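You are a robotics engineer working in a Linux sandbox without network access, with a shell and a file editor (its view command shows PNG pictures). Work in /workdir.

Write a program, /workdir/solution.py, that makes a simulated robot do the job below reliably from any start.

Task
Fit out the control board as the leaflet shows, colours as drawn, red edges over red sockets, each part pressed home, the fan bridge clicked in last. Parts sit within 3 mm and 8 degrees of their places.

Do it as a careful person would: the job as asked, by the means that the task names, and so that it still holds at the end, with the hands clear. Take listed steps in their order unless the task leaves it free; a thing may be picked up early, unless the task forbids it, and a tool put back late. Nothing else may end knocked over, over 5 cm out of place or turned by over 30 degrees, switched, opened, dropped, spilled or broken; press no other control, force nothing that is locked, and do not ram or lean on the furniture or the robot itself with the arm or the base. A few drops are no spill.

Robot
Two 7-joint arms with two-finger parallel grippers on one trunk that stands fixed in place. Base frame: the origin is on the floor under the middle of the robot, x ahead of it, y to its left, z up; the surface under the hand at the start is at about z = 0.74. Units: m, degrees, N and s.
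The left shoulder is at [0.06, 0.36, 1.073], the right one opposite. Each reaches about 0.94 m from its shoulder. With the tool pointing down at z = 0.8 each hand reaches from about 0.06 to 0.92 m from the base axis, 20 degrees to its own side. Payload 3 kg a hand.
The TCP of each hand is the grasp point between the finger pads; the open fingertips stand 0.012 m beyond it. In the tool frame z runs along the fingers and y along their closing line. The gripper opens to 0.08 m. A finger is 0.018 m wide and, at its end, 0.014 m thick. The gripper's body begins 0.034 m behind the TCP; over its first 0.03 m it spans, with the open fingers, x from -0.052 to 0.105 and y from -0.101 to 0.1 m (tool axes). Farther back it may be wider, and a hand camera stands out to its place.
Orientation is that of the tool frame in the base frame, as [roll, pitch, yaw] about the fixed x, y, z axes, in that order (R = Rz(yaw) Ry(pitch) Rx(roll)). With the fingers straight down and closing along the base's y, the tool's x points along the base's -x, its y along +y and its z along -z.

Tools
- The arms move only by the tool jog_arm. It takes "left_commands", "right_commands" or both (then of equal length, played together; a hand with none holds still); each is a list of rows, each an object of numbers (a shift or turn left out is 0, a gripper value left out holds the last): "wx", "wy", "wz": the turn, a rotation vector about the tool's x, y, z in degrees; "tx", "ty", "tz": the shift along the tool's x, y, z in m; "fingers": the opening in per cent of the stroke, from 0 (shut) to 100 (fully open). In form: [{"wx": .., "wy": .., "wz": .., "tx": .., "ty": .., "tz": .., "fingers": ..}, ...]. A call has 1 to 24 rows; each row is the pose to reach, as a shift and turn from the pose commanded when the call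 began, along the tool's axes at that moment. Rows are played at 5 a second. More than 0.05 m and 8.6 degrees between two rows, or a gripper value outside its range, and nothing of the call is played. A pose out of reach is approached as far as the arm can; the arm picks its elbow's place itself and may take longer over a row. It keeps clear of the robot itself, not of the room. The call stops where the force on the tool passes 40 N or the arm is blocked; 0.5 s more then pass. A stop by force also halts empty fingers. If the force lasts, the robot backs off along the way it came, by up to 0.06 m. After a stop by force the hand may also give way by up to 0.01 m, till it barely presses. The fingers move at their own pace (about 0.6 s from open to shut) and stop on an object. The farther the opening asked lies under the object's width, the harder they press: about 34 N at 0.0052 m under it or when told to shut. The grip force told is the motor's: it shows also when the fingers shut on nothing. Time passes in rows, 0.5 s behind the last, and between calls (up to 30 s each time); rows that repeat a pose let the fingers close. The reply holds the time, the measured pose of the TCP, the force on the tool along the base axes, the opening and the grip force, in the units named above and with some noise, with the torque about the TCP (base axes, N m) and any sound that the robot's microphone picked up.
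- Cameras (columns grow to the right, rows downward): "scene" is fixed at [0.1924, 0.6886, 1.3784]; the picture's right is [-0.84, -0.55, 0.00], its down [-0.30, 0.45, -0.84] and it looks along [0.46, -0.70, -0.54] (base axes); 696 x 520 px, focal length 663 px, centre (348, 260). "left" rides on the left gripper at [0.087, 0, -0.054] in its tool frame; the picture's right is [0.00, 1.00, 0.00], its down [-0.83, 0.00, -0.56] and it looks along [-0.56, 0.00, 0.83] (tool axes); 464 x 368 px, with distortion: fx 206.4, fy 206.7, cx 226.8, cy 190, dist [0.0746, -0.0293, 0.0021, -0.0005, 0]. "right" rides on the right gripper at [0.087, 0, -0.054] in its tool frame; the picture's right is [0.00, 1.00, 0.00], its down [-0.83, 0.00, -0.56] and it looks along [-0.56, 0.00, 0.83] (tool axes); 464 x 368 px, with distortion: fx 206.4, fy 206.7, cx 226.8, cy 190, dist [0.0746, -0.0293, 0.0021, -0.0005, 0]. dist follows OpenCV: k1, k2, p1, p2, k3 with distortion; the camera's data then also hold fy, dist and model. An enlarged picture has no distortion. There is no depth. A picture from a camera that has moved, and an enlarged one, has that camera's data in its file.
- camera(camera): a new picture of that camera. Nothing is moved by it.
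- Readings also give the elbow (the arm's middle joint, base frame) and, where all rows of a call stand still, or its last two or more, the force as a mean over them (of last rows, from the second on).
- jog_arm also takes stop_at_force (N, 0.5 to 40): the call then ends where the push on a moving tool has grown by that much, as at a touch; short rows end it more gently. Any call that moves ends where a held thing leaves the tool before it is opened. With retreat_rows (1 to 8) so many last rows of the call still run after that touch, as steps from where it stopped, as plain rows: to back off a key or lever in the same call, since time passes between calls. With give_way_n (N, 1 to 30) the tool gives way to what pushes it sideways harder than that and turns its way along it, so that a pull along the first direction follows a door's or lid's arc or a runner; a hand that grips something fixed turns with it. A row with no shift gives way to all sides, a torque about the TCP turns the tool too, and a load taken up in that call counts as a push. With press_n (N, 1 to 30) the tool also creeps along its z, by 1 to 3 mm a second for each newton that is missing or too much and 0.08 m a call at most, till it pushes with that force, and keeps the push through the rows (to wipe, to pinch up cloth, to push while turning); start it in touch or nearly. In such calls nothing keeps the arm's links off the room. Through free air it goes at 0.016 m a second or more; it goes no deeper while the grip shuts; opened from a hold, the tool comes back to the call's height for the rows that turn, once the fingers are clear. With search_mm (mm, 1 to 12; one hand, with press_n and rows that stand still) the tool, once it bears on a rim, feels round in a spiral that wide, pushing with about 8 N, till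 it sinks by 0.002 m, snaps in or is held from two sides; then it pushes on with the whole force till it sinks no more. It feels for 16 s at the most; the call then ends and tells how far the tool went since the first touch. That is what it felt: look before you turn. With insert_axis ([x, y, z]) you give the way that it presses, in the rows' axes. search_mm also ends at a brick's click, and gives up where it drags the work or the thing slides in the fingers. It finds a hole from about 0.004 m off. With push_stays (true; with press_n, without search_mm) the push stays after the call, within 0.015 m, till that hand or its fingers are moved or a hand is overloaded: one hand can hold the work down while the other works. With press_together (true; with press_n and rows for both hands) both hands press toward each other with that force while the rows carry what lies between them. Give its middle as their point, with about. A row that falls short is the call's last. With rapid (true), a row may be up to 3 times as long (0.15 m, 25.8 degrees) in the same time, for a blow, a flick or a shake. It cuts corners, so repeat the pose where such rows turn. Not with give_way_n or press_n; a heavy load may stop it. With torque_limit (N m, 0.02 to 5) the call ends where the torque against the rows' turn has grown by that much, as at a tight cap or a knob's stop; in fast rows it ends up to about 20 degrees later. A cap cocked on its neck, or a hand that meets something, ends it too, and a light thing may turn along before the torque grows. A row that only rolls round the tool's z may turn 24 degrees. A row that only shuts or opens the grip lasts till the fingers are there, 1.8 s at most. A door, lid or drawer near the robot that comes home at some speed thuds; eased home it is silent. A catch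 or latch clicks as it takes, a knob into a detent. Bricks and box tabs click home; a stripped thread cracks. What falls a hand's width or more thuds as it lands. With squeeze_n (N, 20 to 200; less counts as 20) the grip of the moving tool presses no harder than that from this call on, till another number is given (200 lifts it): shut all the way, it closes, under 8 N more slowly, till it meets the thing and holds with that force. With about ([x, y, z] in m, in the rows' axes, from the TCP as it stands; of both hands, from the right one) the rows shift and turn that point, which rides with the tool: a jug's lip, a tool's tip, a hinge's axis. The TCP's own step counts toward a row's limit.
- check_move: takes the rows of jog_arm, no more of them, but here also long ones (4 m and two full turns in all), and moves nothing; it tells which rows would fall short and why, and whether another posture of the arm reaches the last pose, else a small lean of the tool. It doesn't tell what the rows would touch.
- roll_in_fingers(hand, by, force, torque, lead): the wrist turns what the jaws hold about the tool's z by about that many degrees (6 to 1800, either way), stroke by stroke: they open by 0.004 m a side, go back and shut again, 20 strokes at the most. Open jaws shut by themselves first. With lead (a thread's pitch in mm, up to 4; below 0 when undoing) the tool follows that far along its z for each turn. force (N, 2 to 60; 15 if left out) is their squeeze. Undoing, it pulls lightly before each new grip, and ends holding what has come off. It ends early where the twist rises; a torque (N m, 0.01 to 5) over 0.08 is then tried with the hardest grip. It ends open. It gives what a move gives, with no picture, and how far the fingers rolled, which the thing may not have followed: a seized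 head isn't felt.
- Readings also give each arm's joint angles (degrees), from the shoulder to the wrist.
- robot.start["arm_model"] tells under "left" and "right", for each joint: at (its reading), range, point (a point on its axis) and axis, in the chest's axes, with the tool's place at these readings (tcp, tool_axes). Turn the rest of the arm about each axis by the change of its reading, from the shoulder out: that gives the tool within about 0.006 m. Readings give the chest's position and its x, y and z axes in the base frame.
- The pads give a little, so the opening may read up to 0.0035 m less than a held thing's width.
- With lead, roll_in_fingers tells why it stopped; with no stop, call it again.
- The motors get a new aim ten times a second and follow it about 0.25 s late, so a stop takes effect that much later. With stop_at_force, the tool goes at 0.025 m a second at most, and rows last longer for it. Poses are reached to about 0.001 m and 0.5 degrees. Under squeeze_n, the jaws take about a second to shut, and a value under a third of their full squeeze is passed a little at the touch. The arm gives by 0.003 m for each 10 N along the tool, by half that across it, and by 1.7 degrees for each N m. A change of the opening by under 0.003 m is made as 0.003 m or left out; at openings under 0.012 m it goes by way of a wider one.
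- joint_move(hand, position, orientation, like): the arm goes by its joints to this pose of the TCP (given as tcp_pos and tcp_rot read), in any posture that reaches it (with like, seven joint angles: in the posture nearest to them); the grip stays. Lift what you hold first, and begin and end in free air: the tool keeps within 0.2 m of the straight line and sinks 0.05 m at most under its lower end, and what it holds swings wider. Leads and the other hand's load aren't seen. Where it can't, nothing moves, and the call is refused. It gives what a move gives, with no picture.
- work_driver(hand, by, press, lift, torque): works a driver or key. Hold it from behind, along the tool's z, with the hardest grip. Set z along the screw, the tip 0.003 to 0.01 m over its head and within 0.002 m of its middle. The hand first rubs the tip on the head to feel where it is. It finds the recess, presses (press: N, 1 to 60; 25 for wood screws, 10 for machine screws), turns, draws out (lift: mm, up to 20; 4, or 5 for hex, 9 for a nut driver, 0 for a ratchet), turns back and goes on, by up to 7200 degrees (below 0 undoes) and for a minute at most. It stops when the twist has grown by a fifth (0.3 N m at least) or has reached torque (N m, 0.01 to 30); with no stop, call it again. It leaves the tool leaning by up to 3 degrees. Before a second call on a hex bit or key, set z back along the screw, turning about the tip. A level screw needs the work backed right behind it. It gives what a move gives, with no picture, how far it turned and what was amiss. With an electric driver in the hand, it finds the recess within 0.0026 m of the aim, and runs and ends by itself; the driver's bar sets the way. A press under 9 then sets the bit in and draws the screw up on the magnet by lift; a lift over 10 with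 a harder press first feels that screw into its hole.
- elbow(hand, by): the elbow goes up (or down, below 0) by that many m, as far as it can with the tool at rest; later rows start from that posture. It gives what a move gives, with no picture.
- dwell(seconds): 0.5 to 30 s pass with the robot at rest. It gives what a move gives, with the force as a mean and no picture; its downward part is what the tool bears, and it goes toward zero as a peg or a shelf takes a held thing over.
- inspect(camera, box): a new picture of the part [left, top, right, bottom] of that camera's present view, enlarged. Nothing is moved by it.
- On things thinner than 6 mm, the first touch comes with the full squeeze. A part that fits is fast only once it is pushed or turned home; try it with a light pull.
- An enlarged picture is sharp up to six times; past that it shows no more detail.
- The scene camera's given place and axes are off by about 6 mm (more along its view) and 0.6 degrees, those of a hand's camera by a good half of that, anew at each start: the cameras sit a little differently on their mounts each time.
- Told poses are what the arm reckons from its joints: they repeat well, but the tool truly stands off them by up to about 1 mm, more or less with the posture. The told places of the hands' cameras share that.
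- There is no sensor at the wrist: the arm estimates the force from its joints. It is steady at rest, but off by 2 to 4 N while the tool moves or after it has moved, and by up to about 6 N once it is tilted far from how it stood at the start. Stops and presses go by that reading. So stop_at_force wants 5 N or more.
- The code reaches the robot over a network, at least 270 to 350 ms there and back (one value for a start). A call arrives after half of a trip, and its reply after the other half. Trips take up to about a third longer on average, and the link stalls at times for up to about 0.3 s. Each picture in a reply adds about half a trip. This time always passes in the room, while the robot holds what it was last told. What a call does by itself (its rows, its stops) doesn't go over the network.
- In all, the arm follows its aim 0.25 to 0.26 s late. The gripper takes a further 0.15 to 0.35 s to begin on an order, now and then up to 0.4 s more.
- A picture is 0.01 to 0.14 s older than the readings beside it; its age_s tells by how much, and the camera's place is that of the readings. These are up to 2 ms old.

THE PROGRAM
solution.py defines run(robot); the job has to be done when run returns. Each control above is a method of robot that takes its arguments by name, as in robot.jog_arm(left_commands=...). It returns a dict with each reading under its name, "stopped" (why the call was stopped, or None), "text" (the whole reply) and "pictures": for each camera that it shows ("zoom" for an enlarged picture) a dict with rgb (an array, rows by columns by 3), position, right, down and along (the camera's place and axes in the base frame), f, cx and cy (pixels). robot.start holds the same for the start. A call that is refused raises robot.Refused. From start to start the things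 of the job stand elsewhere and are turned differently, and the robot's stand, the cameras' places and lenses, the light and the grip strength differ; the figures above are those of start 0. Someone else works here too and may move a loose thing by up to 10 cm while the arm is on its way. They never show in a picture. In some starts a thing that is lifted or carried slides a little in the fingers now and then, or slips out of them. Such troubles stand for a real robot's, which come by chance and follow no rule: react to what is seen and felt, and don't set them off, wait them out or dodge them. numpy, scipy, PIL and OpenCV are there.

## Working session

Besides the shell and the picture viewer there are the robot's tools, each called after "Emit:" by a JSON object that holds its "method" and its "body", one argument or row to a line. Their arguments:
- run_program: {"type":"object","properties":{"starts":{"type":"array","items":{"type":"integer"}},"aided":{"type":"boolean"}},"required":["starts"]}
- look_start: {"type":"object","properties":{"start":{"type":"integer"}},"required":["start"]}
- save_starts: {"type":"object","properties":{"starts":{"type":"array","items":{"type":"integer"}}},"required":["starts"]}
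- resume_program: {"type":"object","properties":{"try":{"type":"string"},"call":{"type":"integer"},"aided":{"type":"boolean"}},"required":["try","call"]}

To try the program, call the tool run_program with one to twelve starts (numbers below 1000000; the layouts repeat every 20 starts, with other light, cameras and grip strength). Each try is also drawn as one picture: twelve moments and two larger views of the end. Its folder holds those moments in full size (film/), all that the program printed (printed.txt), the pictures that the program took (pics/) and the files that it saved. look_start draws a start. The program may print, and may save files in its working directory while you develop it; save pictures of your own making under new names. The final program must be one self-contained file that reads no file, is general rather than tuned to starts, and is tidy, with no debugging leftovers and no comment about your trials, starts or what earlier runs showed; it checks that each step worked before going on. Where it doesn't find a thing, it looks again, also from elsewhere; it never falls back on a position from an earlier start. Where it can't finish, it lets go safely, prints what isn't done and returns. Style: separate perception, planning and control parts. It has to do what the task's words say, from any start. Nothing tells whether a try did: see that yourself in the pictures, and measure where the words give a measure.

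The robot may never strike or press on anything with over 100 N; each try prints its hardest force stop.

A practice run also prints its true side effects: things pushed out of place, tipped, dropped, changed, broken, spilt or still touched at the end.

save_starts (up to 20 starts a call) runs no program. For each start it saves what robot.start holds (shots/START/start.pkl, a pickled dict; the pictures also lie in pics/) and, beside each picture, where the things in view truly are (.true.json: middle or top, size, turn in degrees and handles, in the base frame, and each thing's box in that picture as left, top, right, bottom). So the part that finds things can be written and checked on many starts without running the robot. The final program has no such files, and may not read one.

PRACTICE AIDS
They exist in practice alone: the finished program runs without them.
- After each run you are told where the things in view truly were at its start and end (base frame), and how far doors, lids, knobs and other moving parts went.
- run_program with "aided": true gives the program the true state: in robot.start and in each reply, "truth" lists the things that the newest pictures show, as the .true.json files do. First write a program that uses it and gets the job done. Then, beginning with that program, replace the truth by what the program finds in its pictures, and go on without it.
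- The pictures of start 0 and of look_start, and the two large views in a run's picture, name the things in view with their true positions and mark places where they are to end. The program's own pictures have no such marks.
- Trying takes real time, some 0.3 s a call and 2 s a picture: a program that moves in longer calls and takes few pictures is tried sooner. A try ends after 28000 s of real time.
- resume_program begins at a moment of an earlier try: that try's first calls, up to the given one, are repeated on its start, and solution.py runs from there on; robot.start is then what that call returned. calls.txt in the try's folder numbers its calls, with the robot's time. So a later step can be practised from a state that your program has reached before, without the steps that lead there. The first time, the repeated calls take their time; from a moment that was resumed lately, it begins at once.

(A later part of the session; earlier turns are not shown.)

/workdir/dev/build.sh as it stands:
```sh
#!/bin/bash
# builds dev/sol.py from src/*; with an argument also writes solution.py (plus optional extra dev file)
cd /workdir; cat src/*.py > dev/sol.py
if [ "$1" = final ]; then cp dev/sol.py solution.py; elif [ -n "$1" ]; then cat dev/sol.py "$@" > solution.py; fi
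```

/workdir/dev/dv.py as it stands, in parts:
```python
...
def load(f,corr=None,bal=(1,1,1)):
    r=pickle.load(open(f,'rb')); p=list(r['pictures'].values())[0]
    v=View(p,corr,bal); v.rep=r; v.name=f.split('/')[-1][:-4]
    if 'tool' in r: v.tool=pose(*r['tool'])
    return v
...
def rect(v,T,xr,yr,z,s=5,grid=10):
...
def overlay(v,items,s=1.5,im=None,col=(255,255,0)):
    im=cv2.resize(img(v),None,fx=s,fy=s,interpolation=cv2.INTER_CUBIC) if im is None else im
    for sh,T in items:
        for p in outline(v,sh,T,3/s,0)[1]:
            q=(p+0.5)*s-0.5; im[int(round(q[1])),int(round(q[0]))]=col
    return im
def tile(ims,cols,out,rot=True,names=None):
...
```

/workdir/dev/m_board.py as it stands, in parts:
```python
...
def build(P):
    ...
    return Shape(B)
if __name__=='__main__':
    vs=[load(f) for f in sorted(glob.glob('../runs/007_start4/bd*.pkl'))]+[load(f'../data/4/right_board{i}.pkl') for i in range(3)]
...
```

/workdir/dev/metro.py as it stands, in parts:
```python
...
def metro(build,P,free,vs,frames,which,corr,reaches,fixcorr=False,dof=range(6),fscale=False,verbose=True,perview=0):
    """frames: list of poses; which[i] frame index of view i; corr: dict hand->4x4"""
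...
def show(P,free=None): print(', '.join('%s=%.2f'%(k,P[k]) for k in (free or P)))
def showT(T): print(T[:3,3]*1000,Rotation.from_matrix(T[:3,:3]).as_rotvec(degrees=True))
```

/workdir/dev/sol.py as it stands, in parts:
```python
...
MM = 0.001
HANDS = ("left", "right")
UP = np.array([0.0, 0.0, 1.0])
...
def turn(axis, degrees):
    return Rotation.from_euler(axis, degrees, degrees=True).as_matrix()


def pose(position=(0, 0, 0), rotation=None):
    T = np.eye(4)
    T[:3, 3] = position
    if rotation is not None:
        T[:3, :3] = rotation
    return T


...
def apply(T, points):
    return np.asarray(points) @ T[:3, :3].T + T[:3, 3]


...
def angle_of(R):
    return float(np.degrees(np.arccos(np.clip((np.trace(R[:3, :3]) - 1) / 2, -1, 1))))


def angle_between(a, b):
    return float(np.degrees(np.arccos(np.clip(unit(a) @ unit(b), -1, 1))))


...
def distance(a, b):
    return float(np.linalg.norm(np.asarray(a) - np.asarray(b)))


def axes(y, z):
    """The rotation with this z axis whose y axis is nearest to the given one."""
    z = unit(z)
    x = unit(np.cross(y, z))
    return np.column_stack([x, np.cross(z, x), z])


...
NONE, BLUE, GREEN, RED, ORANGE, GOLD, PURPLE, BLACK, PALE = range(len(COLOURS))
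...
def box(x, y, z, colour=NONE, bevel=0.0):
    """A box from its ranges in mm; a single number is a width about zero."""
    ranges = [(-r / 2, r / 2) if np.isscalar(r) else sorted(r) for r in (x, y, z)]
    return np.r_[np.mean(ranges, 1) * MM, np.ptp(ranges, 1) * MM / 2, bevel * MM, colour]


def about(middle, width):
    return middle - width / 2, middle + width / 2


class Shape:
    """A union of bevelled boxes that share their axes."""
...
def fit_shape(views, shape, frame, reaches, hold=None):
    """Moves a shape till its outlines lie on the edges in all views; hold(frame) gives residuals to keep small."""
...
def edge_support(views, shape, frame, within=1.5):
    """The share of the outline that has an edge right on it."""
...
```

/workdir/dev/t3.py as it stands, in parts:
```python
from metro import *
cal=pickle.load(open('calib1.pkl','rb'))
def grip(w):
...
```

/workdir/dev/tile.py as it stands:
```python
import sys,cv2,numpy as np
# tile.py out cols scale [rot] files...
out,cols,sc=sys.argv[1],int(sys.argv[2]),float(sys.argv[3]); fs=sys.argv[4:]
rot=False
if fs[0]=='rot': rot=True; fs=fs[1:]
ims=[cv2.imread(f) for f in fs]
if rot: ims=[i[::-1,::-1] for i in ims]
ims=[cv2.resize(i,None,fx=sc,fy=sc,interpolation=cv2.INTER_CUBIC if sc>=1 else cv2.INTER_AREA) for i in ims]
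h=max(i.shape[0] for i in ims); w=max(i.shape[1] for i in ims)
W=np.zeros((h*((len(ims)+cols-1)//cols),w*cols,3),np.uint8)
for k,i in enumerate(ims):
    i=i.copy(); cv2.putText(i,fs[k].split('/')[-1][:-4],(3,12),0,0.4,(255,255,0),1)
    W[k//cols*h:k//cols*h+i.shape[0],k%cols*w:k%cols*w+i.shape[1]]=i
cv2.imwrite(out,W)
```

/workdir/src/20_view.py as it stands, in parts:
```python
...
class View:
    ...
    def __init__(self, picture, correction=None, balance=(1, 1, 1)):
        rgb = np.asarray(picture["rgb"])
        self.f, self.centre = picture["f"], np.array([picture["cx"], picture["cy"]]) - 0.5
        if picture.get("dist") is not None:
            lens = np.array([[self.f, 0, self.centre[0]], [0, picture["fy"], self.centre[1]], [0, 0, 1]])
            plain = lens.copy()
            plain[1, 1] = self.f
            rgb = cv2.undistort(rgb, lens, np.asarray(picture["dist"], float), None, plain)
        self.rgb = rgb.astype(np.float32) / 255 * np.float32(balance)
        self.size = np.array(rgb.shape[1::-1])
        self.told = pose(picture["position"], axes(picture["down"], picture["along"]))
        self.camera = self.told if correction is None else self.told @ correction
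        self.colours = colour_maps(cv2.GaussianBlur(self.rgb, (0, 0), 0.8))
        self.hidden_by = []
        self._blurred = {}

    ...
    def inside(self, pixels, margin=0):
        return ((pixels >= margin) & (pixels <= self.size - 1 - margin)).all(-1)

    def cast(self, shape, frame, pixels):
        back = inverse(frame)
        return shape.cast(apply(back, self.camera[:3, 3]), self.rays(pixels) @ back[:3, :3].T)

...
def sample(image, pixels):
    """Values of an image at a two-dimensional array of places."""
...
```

View /workdir/v/a.png

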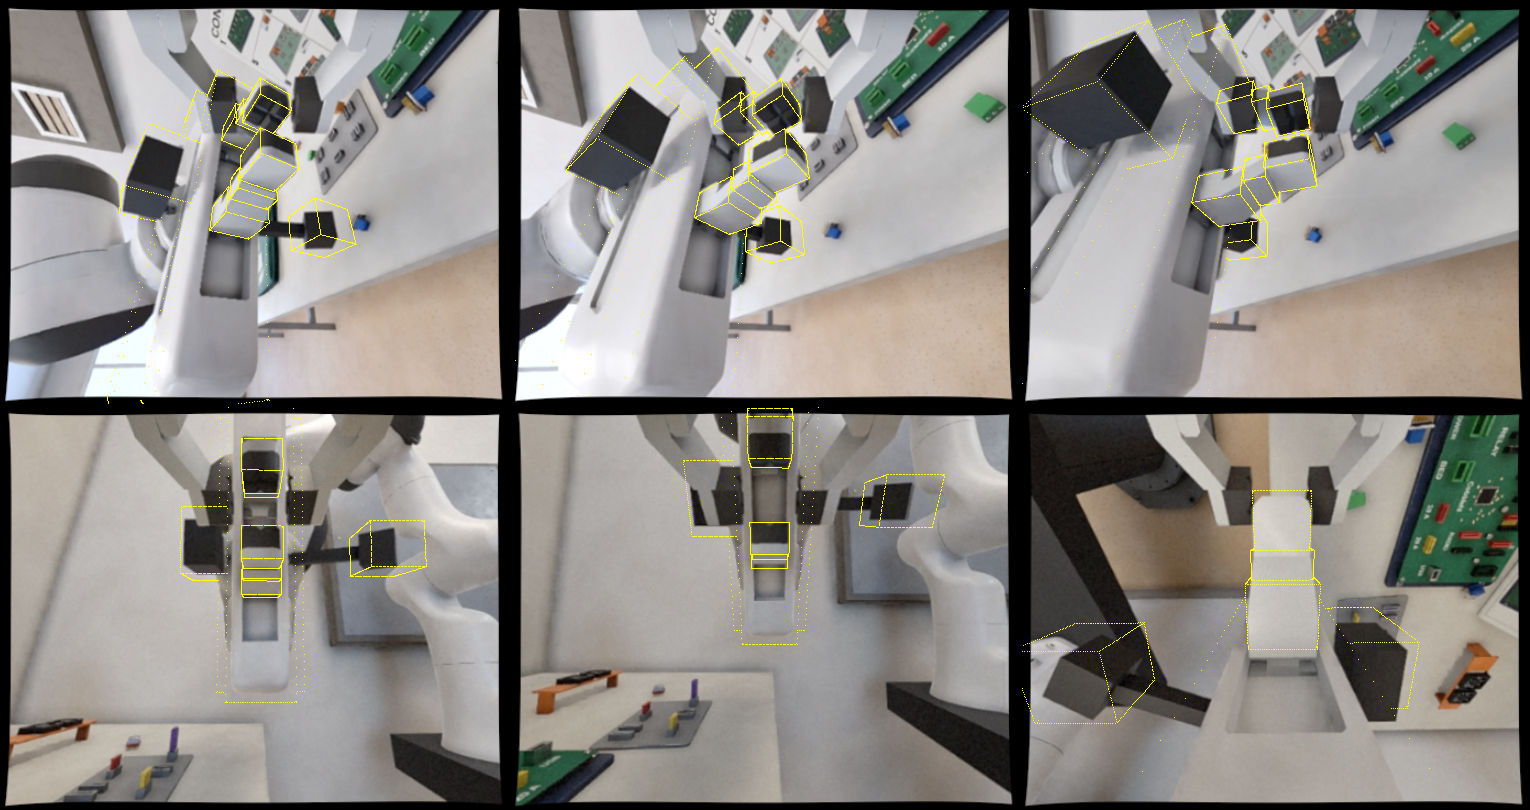

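```bash
cd /workdir && cat > src/24_search.py <<'E'


# ======================================================================================
# Perception: finding how a part lies
# ======================================================================================

class Finder:
    """Compares a picture with small drawings of a shape, seen from all sides."""

    CELLS = 22
    WORTH = {BLACK: 0.5, PALE: 0.15, NONE: 0.05}

    def __init__(self, shape):
        self.shape = shape
        self.cell = 2 * np.linalg.norm(shape.corners - shape.centre, axis=1).max() / self.CELLS
        self.palette = sorted(set(shape.colour))
        height = np.linspace(-1, 1, 220) * 0.997
        around = np.arange(220) * np.pi * (3 - np.sqrt(5))
        looks = np.column_stack([np.sqrt(1 - height ** 2) * np.cos(around),
                                 np.sqrt(1 - height ** 2) * np.sin(around), height])
        self.sides = [axes(UP, look) for look in looks]
        self.drawings = np.array([self.draw(side).ravel() for side in self.sides])

    def grid(self, cells, fine):
        ticks = (np.arange(cells * fine) + 0.5 - cells * fine / 2) * self.cell / fine
        return np.stack(list(np.meshgrid(ticks, ticks)) + [np.zeros((cells * fine,) * 2)], -1)

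    def draw(self, side):
        away = 0.13 + 2 * self.shape.radius
        rays = (self.grid(self.CELLS, 3).reshape(-1, 3) + [0, 0, away]) @ side.T
        depth, number = self.shape.cast(self.shape.centre - side[:, 2] * away, rays)
        colour = np.where(np.isfinite(depth), self.shape.colour[number], -1)
        share = (colour[:, None] == self.palette).reshape(self.CELLS, 3, self.CELLS, 3, -1)
        return share.mean((1, 3), dtype=np.float32)

    def evidence(self, view):
        """For each pixel and colour of the shape: above zero where the shape is likely to show it there."""
        worth = np.float32([self.WORTH.get(c, 1.0) for c in self.palette])
        seen = view.colours[..., self.palette]
        return (seen * worth * (1 - 0.9 * view.expected[..., self.palette]) - 0.8 * (1 - seen)) * view.open[..., None]

    def guesses(self, view, near, count):
        """The likeliest poses with the middle about at this place, all unlike each other."""
        slack = 5
        scale = view.f / distance(near, view.camera[:3, 3])
        evidence = cv2.GaussianBlur(self.evidence(view), (0, 0), 0.35 * self.cell * scale)
        evidence = evidence.reshape(evidence.shape[:2] + (-1,))
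        facing = axes(view.camera[:3, 1], near - view.camera[:3, 3])
        grid, found = self.grid(self.CELLS + 2 * slack, 1), []
        for roll in range(0, 360, 12):
            plane = pose(near, facing @ turn("z", roll))
            pixels = view.pixels(grid, plane)
            patch = sample(evidence, pixels).reshape(grid.shape[:2] + (-1,)) * view.inside(pixels)[..., None]
            windows = np.lib.stride_tricks.sliding_window_view(patch, (self.CELLS,) * 2, (0, 1))
            scores = windows.transpose(0, 1, 3, 4, 2).reshape((2 * slack + 1) ** 2, -1) @ self.drawings.T
            for side in np.argsort(-scores.max(0))[:25]:
                row, column = divmod(scores[:, side].argmax(), 2 * slack + 1)
                middle = pose(np.array([column - slack, row - slack, 0]) * self.cell, self.sides[side].T)
                found.append((scores[:, side].max(), plane @ middle @ pose(-self.shape.centre)))
        chosen = []
        for _, frame in sorted(found, key=lambda pair: -pair[0]):
            if all(angle_of(frame[:3, :3].T @ other[:3, :3]) > 28 for other in chosen):
                chosen.append(frame)
                if len(chosen) == count:
                    break
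        return chosen

    def agreement(self, views, frame):
        """The evidence under the shape as a share of its size in the pictures; at most about one."""
        total = 0.0
        for view in views:
            middle = apply(frame, self.shape.centre)
            plane = pose(middle, axes(view.camera[:3, 1], middle - view.camera[:3, 3]))
            pixels = view.pixels(self.grid(self.CELLS, 3).reshape(-1, 3), plane)
            pixels = np.rint(pixels[view.inside(pixels)]).astype(int)
            depth, number = view.cast(self.shape, frame, pixels)
            hit = np.isfinite(depth)
            layer = np.searchsorted(self.palette, self.shape.colour[number[hit]])
            total += self.evidence(view)[pixels[hit, 1], pixels[hit, 0], layer].sum()
        return total / len(views) / (3 * self.CELLS) ** 2
E
python - <<'E'
import re
s=open('/workdir/src/20_view.py').read()
s=s.replace("""        self.hidden_by = []
""","""        self.expected = np.zeros_like(self.colours)
        self.open = np.ones(rgb.shape[:2], np.float32)
        self.hidden_by = []
""")
open('/workdir/src/20_view.py','w').write(s)
E
cat > dev/m_parts.py <<'E'
from metro import *
def G(P): return type('o',(),P)
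def pins(g,row,lo,hi): return [box(about(k*row/2,g.pw),about((i-3.5)*2.54,g.pw),(lo,hi),GOLD) for k in (-1,1) for i in range(8)]
def driver(P,c=BLUE):
    g=G(P)
    return Shape([box((-g.W/2+g.rw,g.W/2),g.L,(g.hh,g.zt),PALE),box((-g.rx,-g.W/2+g.rw),g.rl,(g.r0,g.r1),RED),
      box(about(-g.row/2,g.hw),g.hl,(0,g.hh),RED),box(about(g.row/2,g.hw),g.hl,(0,g.hh),BLACK),box(g.sw,g.sl,(g.zt,g.top),c)]+pins(g,g.row,g.pin,0))
def radio(P):
    g=G(P)
    return Shape([box((-g.W/2+g.rw,g.W/2),g.L,(g.hh,g.zt),BLUE),box((-g.rx,-g.W/2+g.rw),g.rl,(g.r0,g.r1),RED),
      box(about(-g.row/2,g.hw),g.hl,(0,g.hh),RED),box(about(g.row/2,g.hw),g.hl,(0,g.hh),BLACK),box(g.sw,g.sl,(g.zt,g.top),PALE,g.b)]+pins(g,g.row,g.pin,0))
def plug(P):
    g=G(P)
    return Shape([box(g.W,(g.y0,g.y1),(0,g.top),GREEN,g.b),box(g.nw,(g.n0,g.n1),(g.pin,0.8),GREEN,g.nb)])
def relay(P):
    g=G(P)
    return Shape([box(g.W,g.L,(0,g.top),ORANGE,g.b)]+[box(about(i*g.bx,g.bt),about(j*g.by,g.bw),(g.pin,0),GOLD) for i in (-1,1) for j in (-1,1)])
def fuse(P,c=GOLD):
    g=G(P)
    return Shape([box(g.W,g.L,(0,g.h),c,0.3),box(g.cw,g.cl,(g.h,g.top),c,g.b)])
def stick(P):
    g=G(P)
    return Shape([box(g.W,g.L,(0,g.top),PURPLE,g.b)])
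def bridge(P):
    g=G(P); B=[]
    for k in (-1,1):
        B+=[box((k*g.e0,k*g.e1),g.L,(g.z0,g.z1),ORANGE,0.5),box(2*g.e0,(k*g.r0,k*g.L/2),(g.z0,g.z1),ORANGE,0.5),
            box(about(k*g.fx,g.fw),g.fl,(g.z1,g.top),BLACK),box(about(k*g.lx,g.lw),g.ll,(0,g.z0),ORANGE)]
    return Shape(B)
PP=dict(
 driver=dict(W=19,L=23,hh=2.5,zt=4.1,rw=3,rx=9.6,rl=23.2,r0=2.3,r1=4.3,row=12.7,hw=2.5,hl=20.3,sw=13,sl=13,top=18,pin=-6,pw=0.9),
 radio=dict(W=26,L=23,hh=2.5,zt=4.1,rw=3,rx=13.1,rl=23.2,r0=2.3,r1=4.3,row=20,hw=2.5,hl=20.3,sw=16,sl=18,top=13.5,pin=-6,pw=0.9,b=0.8),
 plug=dict(W=16,y0=-10,y1=4,top=14,b=0.8,nw=15,n0=-3.5,n1=3.5,pin=-8,nb=0.3),
 relay=dict(W=22,L=16,top=25,b=1.2,bx=6,by=3.5,bt=0.9,bw=4,pin=-7),
 fuse=dict(W=17,L=4,h=9,cw=19,cl=5,top=12,b=0.5),
 stick=dict(W=17,L=8,top=30,b=1.5),
 bridge=dict(e0=46,e1=84,L=42,z0=33,z1=36,r0=18,fx=24,fw=40,fl=40,top=46,lx=80,lw=8,ll=20))
B=dict(driver=driver,radio=radio,plug=plug,relay=relay,fuse=fuse,stick=stick,bridge=bridge)
cal=pickle.load(open('calib1.pkl','rb'))
def find(F,vs,near,n=5):
    out=[]
    for v in vs[:2]:
        for T in F.guesses(v,near,n):
            T=fit_shape(vs,F.shape,T,[30,20,14,9,6,4,3]); out.append((F.agreement(vs,T),edge_support(vs,F.shape,T),T))
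    out.sort(key=lambda o:-o[0]); return out
if __name__=='__main__':
    name=sys.argv[1]; P=PP[name]; build=B[name]
    pre,near=dict(driver=('drv',[0.508,0.162,0.749]),plug=('plug',[0.538,-0.042,0.747]),radio=('radio',[0.674,-0.393,0.75]),fuse=('fuse',[0.57,-0.216,0.759]),stick=('stick',[0.578,-0.319,0.772]),relay=('relay',[0.71,0.125,0.762]))[name]
    vs=[]
    for f in sorted(glob.glob(f'../runs/003_start0/{pre}_*.pkl')):
        v=load(f); h='left' if name in ('driver','plug','relay') else 'right'; v.rep['hand']=h; v.camera=v.told@cal[0,h]; vs.append(v)
    t=time.time(); F=Finder(build(P)); print('init',time.time()-t); t=time.time()
    o=find(F,vs,np.array(near)); print(time.time()-t,[(round(a,3),round(b,2)) for a,b,T in o]); T=o[0][2]
    free=[k for k in P]; w=[0]*len(vs); C={h:cal[0,h]}
    P,Fr,C=metro(build,P,free,vs,[T],w,C,[8,6,4,4,3,3],fixcorr=True)
    P,Fr,C=metro(build,P,free,vs,Fr,w,C,[4,3,3,3,2,2,2],fixcorr=True,perview=0.6); show(P); showT(Fr[0]); print(apply(Fr[0],build(P).centre)*1000, 'low',apply(Fr[0],build(P).corners)[:,2].min())
    tile([overlay(v,[(build(P),Fr[0])],1.0) for v in vs],3,name)
E
cd dev; ./build.sh; for n in driver plug radio; do python m_parts.py $n; done
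```

```text
init 0.16855716705322266
1.9918489456176758 [(np.float32(0.24), 0.67), (np.float32(0.238), 0.68), (np.float32(0.238), 0.68), (np.float32(0.238), 0.68), (np.float32(0.109), 0.27), (np.float32(0.076), 0.17), (np.float32(0.044), 0.15), (np.float32(0.04), 0.18), (np.float32(0.039), 0.17), (np.float32(-0.053), 0.13)]
3 2644 med err 0.43 fs [1.0]
3 2639 med err 0.41 fs [1.0]
2 2651 med err 0.13 fs [1.0]
2 2653 med err 0.13 fs [1.0]
2 2653 med err 0.13 fs [1.0]
W=18.67, L=22.91, hh=2.43, zt=3.97, rw=3.31, rx=9.44, rl=23.07, r0=2.44, r1=4.19, row=12.80, hw=2.37, hl=18.82, sw=12.84, sl=12.79, top=17.33, pin=-6.05, pw=0.82
[512.62 164.46 750.32] [  35.01 -101.83   26.09]
[508.35 161.15 748.69] low 0.739294262119782
init 0.10193371772766113
1.5560033321380615 [(np.float32(0.368), 0.52), (np.float32(0.328), 0.26), (np.float32(0.328), 0.26), (np.float32(0.301), 0.23), (np.float32(0.298), 0.22), (np.float32(0.279), 0.2), (np.float32(0.273), 0.22), (np.float32(0.27), 0.41), (np.float32(0.265), 0.15), (np.float32(0.265), 0.16)]
3 678 med err 0.30 fs [1.0]
3 674 med err 0.27 fs [1.0]
2 665 med err 0.11 fs [1.0]
2 666 med err 0.11 fs [1.0]
2 664 med err 0.11 fs [1.0]
W=15.96, y0=-10.41, y1=4.10, top=14.29, b=1.05, nw=15.27, n0=-3.87, n1=4.18, pin=-7.69, nb=1.53
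[541.18 -42.47 750.64] [ 75.06 -59.4  -59.61]
[537.96 -43.21 747.53] low 0.740213168816696
init 0.28742218017578125
2.4405689239501953 [(np.float32(0.153), 0.64), (np.float32(0.153), 0.64), (np.float32(0.153), 0.64), (np.float32(0.153), 0.64), (np.float32(0.153), 0.64), (np.float32(0.153), 0.64), (np.float32(0.112), 0.34), (np.float32(0.088), 0.27), (np.float32(0.084), 0.21), (np.float32(0.032), 0.27)]
3 1423 med err 0.49 fs [1.0]
3 1424 med err 0.46 fs [1.0]
2 1451 med err 0.12 fs [1.0]
2 1456 med err 0.12 fs [1.0]
2 1458 med err 0.12 fs [1.0]
W=25.92, L=22.90, hh=2.47, zt=3.80, rw=3.57, rx=13.03, rl=23.10, r0=2.27, r1=3.93, row=20.06, hw=2.49, hl=19.48, sw=16.12, sl=18.09, top=13.33, pin=-6.23, pw=0.80, b=0.88
[ 672.96 -394.19  746.25] [ -0.11   0.01 -67.78]
[ 672.96 -394.15  749.8 ] low 0.7399975994217525
```

```bash
cd /workdir/dev; for n in fuse stick; do python m_parts.py $n | tail -3; done; python tile.py ../v/a.png 1 0.75 ../v/driver.png ../v/plug.png;  python tile.py ../v/b.png 1 0.75 ../v/radio.png ../v/fuse.png
```

```text
W=17.92, L=3.94, h=10.00, cw=19.20, cl=5.25, top=12.68, b=0.59
[ 569.81 -216.93  752.84] [-0.28 -0.16 93.89]
[ 569.77 -216.92  759.18] low 0.7528182862710184
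W=17.07, L=8.03, top=30.40, b=1.57
[ 577.88 -320.68  756.05] [-0.06 -0.05 93.94]
[ 577.86 -320.68  771.25] low 0.7560483455483142
```

View /workdir/v/a.png

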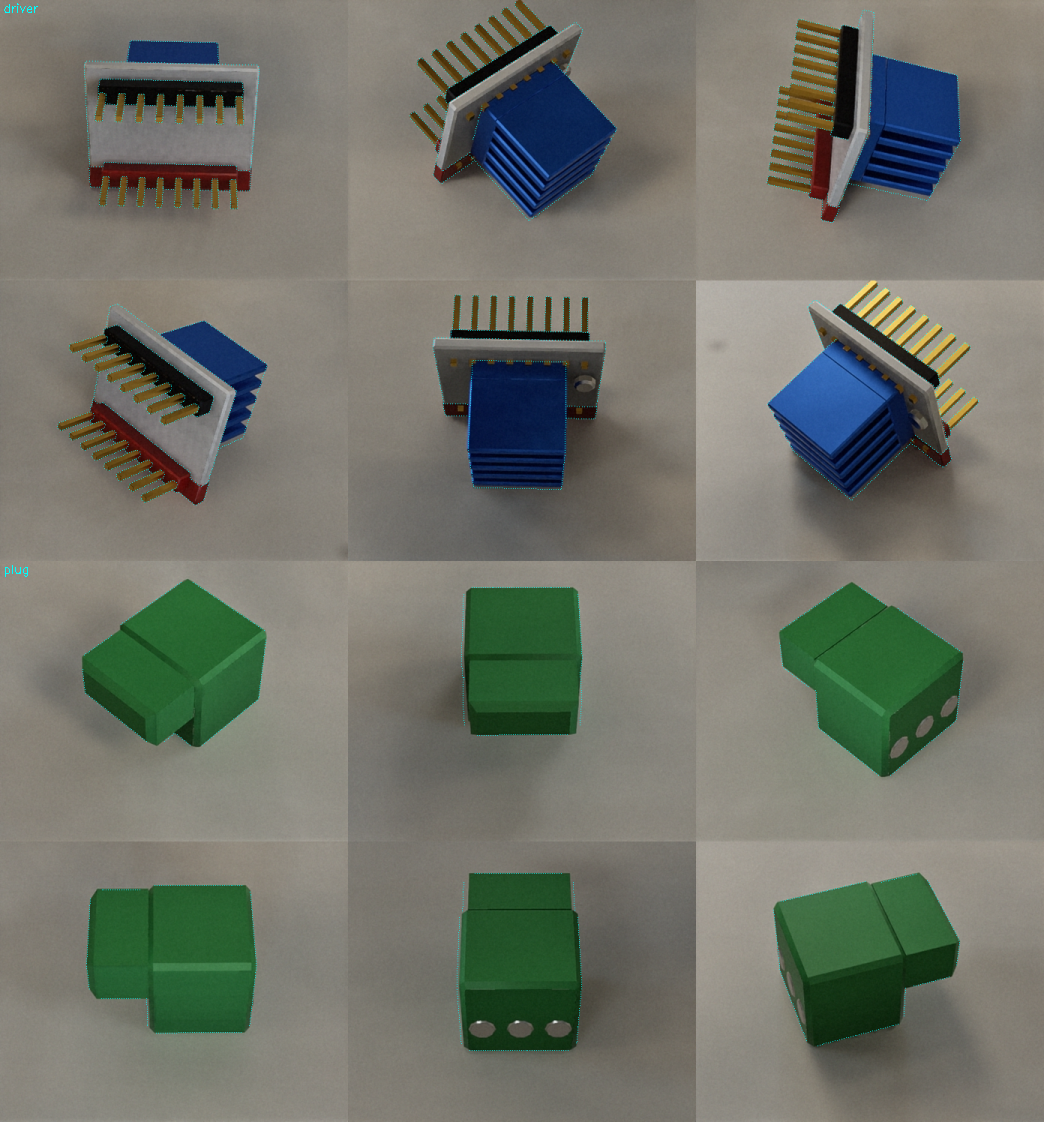

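```bash
cd /workdir/dev; cat > t4.py <<'E'
from m_parts import *
import m_parts
def pairs(name):
    for s in range(20):
        for f in sorted(glob.glob(f'../data/{s}/p??_0.pkl')):
            r=pickle.load(open(f,'rb'))
            if r['thing']['name']==name:
                vs=[load(g,cal[s,r['hand']]) for g in (f,f.replace('_0.pkl','_1.pkl'))]
                for v in vs: v.rep['hand']=(s,r['hand'])
                yield s,r['thing'],vs
def plug(P):
    g=G(P)
    return Shape([box(g.W,(g.y0,g.y1),(0,g.top),GREEN,g.b),box(g.nw,(g.n0,g.n1),(g.pin+g.nb,0.8),GREEN),box(g.nw,(g.n0,g.n1),(g.pin,-3),GREEN,g.nb)])
if __name__=='__main__':
  for name,build,P in (('relay',relay,PP['relay']),('terminal plug',plug,dict(W=16,y0=-10,y1=4,top=14.3,b=1,nw=15,n0=-3.5,n1=3.5,pin=-7.7,nb=1.2))):
    F=Finder(build(P)); VS=[];Fr=[];w=[];C={}
    for s,t,vs in itertools.islice(pairs(name),0,14):
        o=find(F,vs,np.array(t['centre'])); T=o[0][2]
        print(s,t['tilt'],'%.0f'%angle_between(T[:3,2],UP),(apply(T,F.shape.centre)-t['centre'])*1000,'%.2f %.2f'%o[0][:2])
        if abs(angle_between(T[:3,2],UP)-t['tilt'])<5: VS+=vs; w+=[len(Fr)]*2; Fr.append(T); C[vs[0].rep['hand']]=cal[vs[0].rep['hand']]
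    P,Fr,C=metro(build,P,list(P),VS,Fr,w,C,[8,6,4,4,3,3,2],fixcorr=True); show(P)
    tile([overlay(v,[(build(P),Fr[k])],0.8) for v,k in list(zip(VS,w))[:12]],4,name[-4:])
E
python t4.py
```

```text
0 0 0 [-0.06 -0.71  0.93] 0.32 0.78
1 90 91 [-0.46  0.45 -1.32] 0.35 0.61
2 90 91 [-0.89 -1.98 -1.06] 0.36 0.77
3 90 90 [-0.3   0.29 -0.68] 0.35 0.71
4 90 90 [-0.81 -0.49 -1.03] 0.39 0.59
5 90 90 [-0.84 -1.69  0.43] 0.37 0.66
6 90 87 [ 9.3   1.05 -0.93] 0.38 0.45
7 90 90 [ 1.8 -0.5 -1. ] 0.37 0.74
8 90 92 [-0.51  0.65 -0.63] 0.36 0.66
9 90 90 [-1.55 -0.34  0.06] 0.37 0.75
10 90 90 [ 1.3   0.83 -0.13] 0.36 0.56
11 90 92 [-1.86  2.24 -1.99] 0.39 0.52
12 90 90 [ 1.71  0.66 -0.69] 0.36 0.67
13 90 91 [ 1.53  0.06 -0.28] 0.37 0.85
2 4957 med err 0.25 fs [1.0]
W=22.08, L=15.99, top=24.04, b=1.13, bx=6.01, by=3.26, bt=0.73, bw=4.21, pin=-7.88
0 90 90 [-0.07 -1.22  0.31] 0.37 0.71
0 90 91 [-0.25 -1.03  1.01] 0.35 0.69
1 90 86 [-1.41  0.26 -0.14] 0.38 0.68
1 90 89 [-1.38  1.28 -0.72] 0.39 0.70
2 90 89 [-0.87 -1.85 -0.39] 0.40 0.65
2 90 89 [-1.1  -1.51 -0.36] 0.37 0.75
3 90 90 [-1.5  -0.18  0.93] 0.37 0.71
3 90 89 [-0.82  0.49 -0.31] 0.37 0.83
4 90 90 [-1.4  -0.28 -0.32] 0.37 0.57
4 90 93 [-1.36  0.45  0.42] 0.37 0.48
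5 90 90 [-0.79 -1.13  0.68] 0.38 0.70
5 90 86 [-0.92 -1.72 -0.54] 0.37 0.74
6 90 90 [ 0.83  0.91 -0.05] 0.38 0.70
6 90 94 [1.3  0.84 0.14] 0.37 0.62
2 2631 med err 0.21 fs [1.0]
W=15.67, y0=-10.35, y1=4.05, top=14.04, b=0.81, nw=14.00, n0=-3.19, n1=3.48, pin=-7.89, nb=0.74
```

View /workdir/v/elay.png

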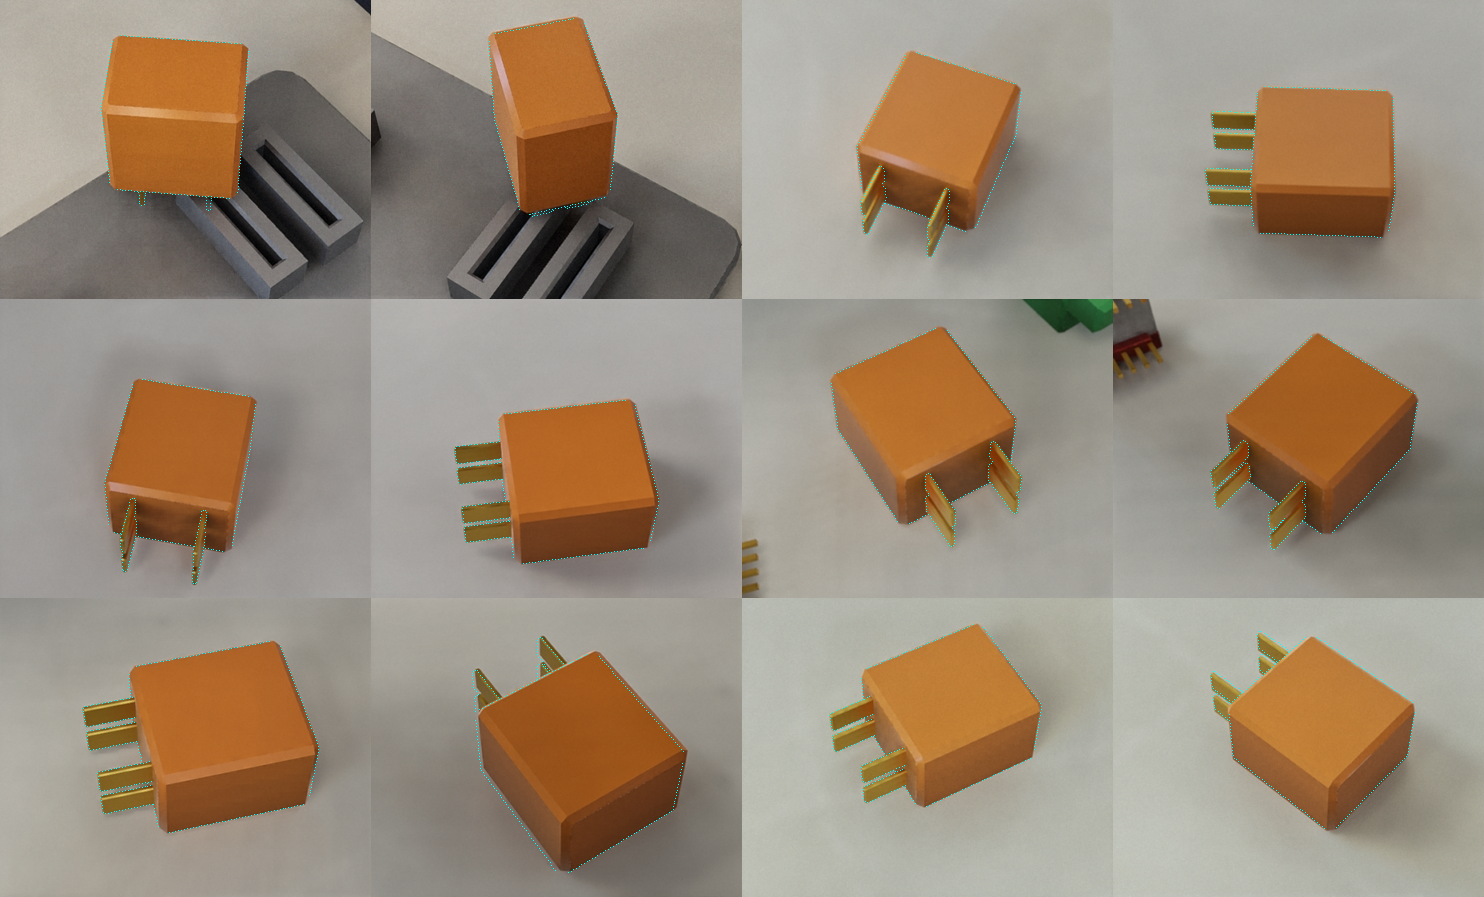

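View /workdir/v/plug.png

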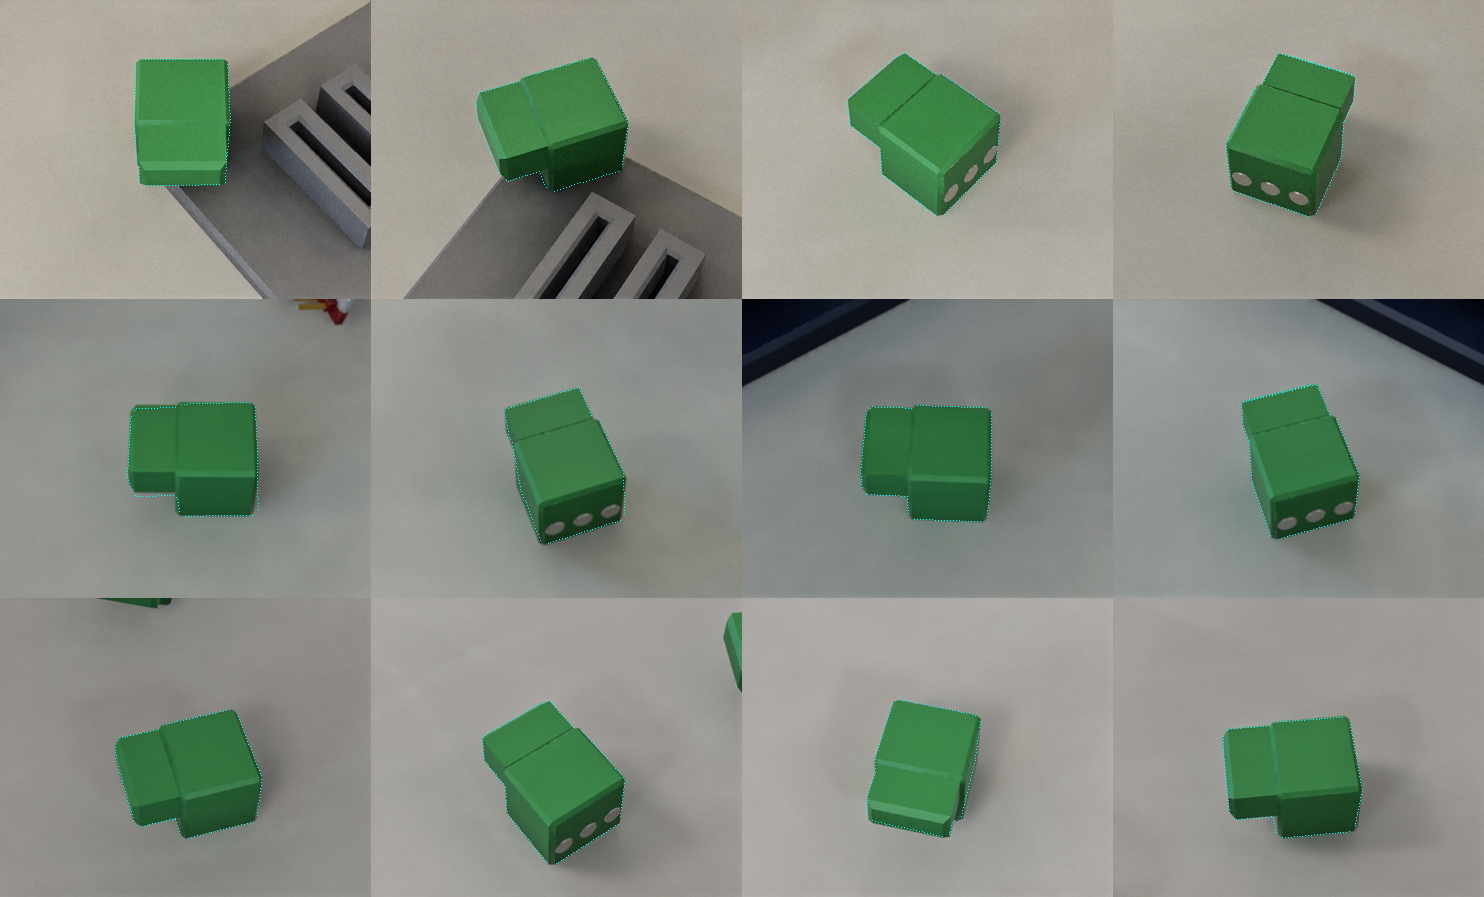

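```bash
cd /workdir/dev; cat > t5.py <<'E'
from dv import *
cal=pickle.load(open('calib1.pkl','rb'))
ims=[];names=[]
for s in (0,2,4,7,10,13):
    T=pickle.load(open(f'../data/{s}/truth.pkl','rb'))
    for t in T.values():
        if t['name']=='parts holder':
            h='left' if t['size'][2]<0.015 else 'right'
            v=load(f'../data/{s}/{h}_side0.pkl',cal[s,h]); v.rgb=v.rgb**0.8
            ims.append(rect(v,pose([*t['centre'][:2],0.74],turn('z',t['yaw'])),(-95,95),(-70,70),12,1.9,20)); names.append((s,h,t['yaw']))
tile(ims,4,'a',rot=False,names=names)
E
python t5.py; python tile.py ../v/b.png 3 0.9 rot ../runs/007_start4/h[lr]*_zoom.png ../runs/007_start4/lf*_zoom.png
```

```text
(no output)
```

View /workdir/v/a.png

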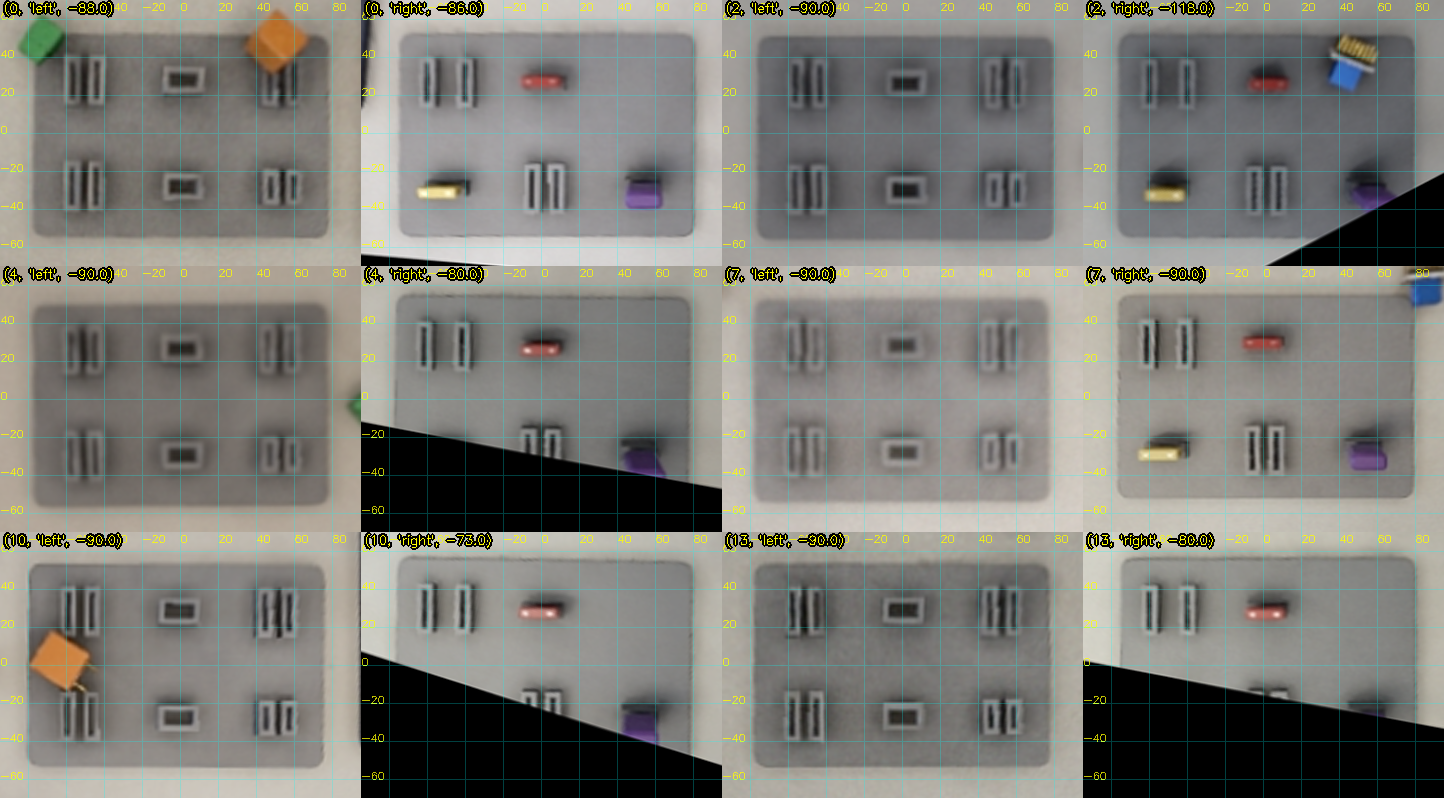

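View /workdir/v/b.png

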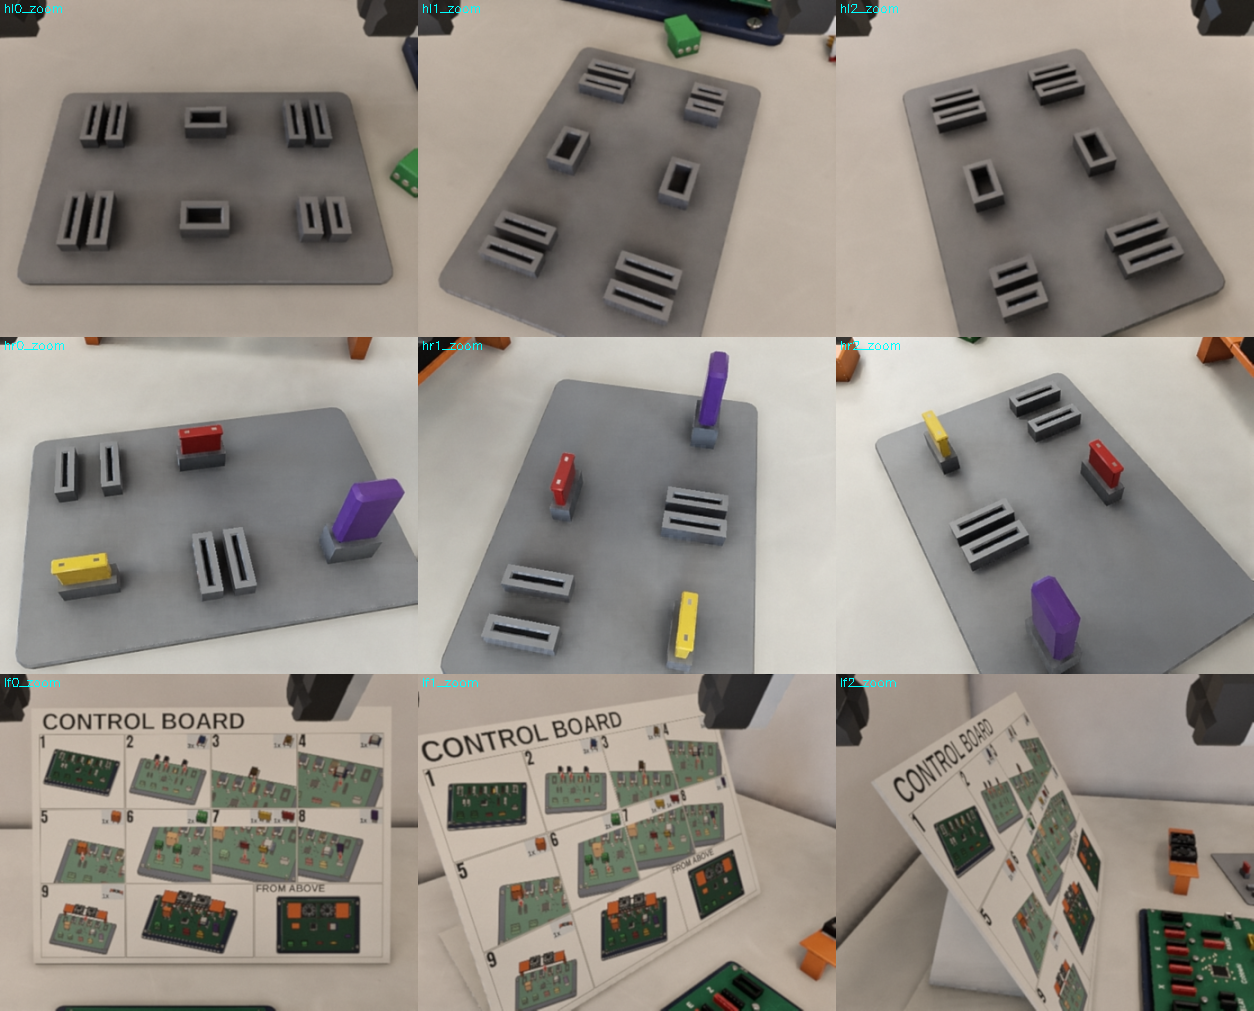

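```bash
cd /workdir/dev; cat > t6.py <<'E'
from m_parts import *
from t4 import plug as plug2
C4=cal[4,'right']
def L(pat):
    vs=[load(f) for f in sorted(glob.glob('../runs/007_start4/'+pat))]
    for v in vs: v.camera=v.told@cal[4,v.rep['hand']]
    return vs
T=pickle.load(open('../data/4/truth.pkl','rb'))
tr={}
for t in T.values(): tr.setdefault(t['name'],[]).append(t)
C={h:cal[4,h] for h in HANDS}
# bridge
vs=L('br*.pkl'); t=tr['fan bridge'][0]; P=PP['bridge']
F=[pose([*t['centre'][:2],0.74],turn('z',t['yaw']))]
P,F,_=metro(bridge,P,list(P),vs,F,[0]*len(vs),C,[12,10,8,8,6,6,4,4,3,3],fixcorr=True,dof=[0,1,5])
P,F,_=metro(bridge,P,list(P),vs,F,[0]*len(vs),C,[4,3,3,2],fixcorr=True,dof=[0,1,5],perview=0.6); show(P)
ims=[overlay(v,[(bridge(P),F[0])],1.0) for v in [vs[i] for i in (0,1,3,4,5,6)]]
tile(ims,3,'a')
# leaflet
vs=L('lf*.pkl'); t=tr['leaflet'][0]; print(t)
from scipy.optimize import minimize
def plane(x): return pose([*t['centre'][:2],0.74],turn('z',t['yaw']))@pose([0,x[0]*MM,0],turn('x',x[1]))
def cost(x):
    r=[cv2.GaussianBlur(rect(v,plane(x),(-190,100),(10,250),0,1,1000).astype(np.float32).mean(2),(0,0),3) for v in vs[:3]]
    r=[(a-a.mean())/a.std() for a in r]; return ((r[0]-r[1])**2).mean()+((r[0]-r[2])**2).mean()
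b=min(((cost((y,a)),y,a) for y in range(-110,-60,5) for a in range(50,76,3)));r=minimize(cost,b[1:],method='Nelder-Mead'); print(r.x,r.fun)
tile([rect(v,plane(r.x),(-230,230),(-20,320),0,1.6,20) for v in vs[:2]],2,'b',rot=False)
E
python t6.py
```

```text
3 1940 med err 1.03 fs [1.0]
3 1944 med err 0.99 fs [1.0]
2 1969 med err 0.47 fs [1.0]
e0=47.11, e1=83.57, L=40.94, z0=31.48, z1=35.58, r0=19.12, fx=24.74, fw=38.45, fl=37.97, top=46.12, lx=79.57, lw=8.49, ll=18.76
{'name': 'leaflet', 'centre': [0.714, -0.104, 0.873], 'size': [0.42, 0.193, 0.265], 'yaw': -90.0, 'tilt': 0, 'foot_top_z': [0.74, 1.005]}
[-97.52  60.25] 0.3023126721382141
```

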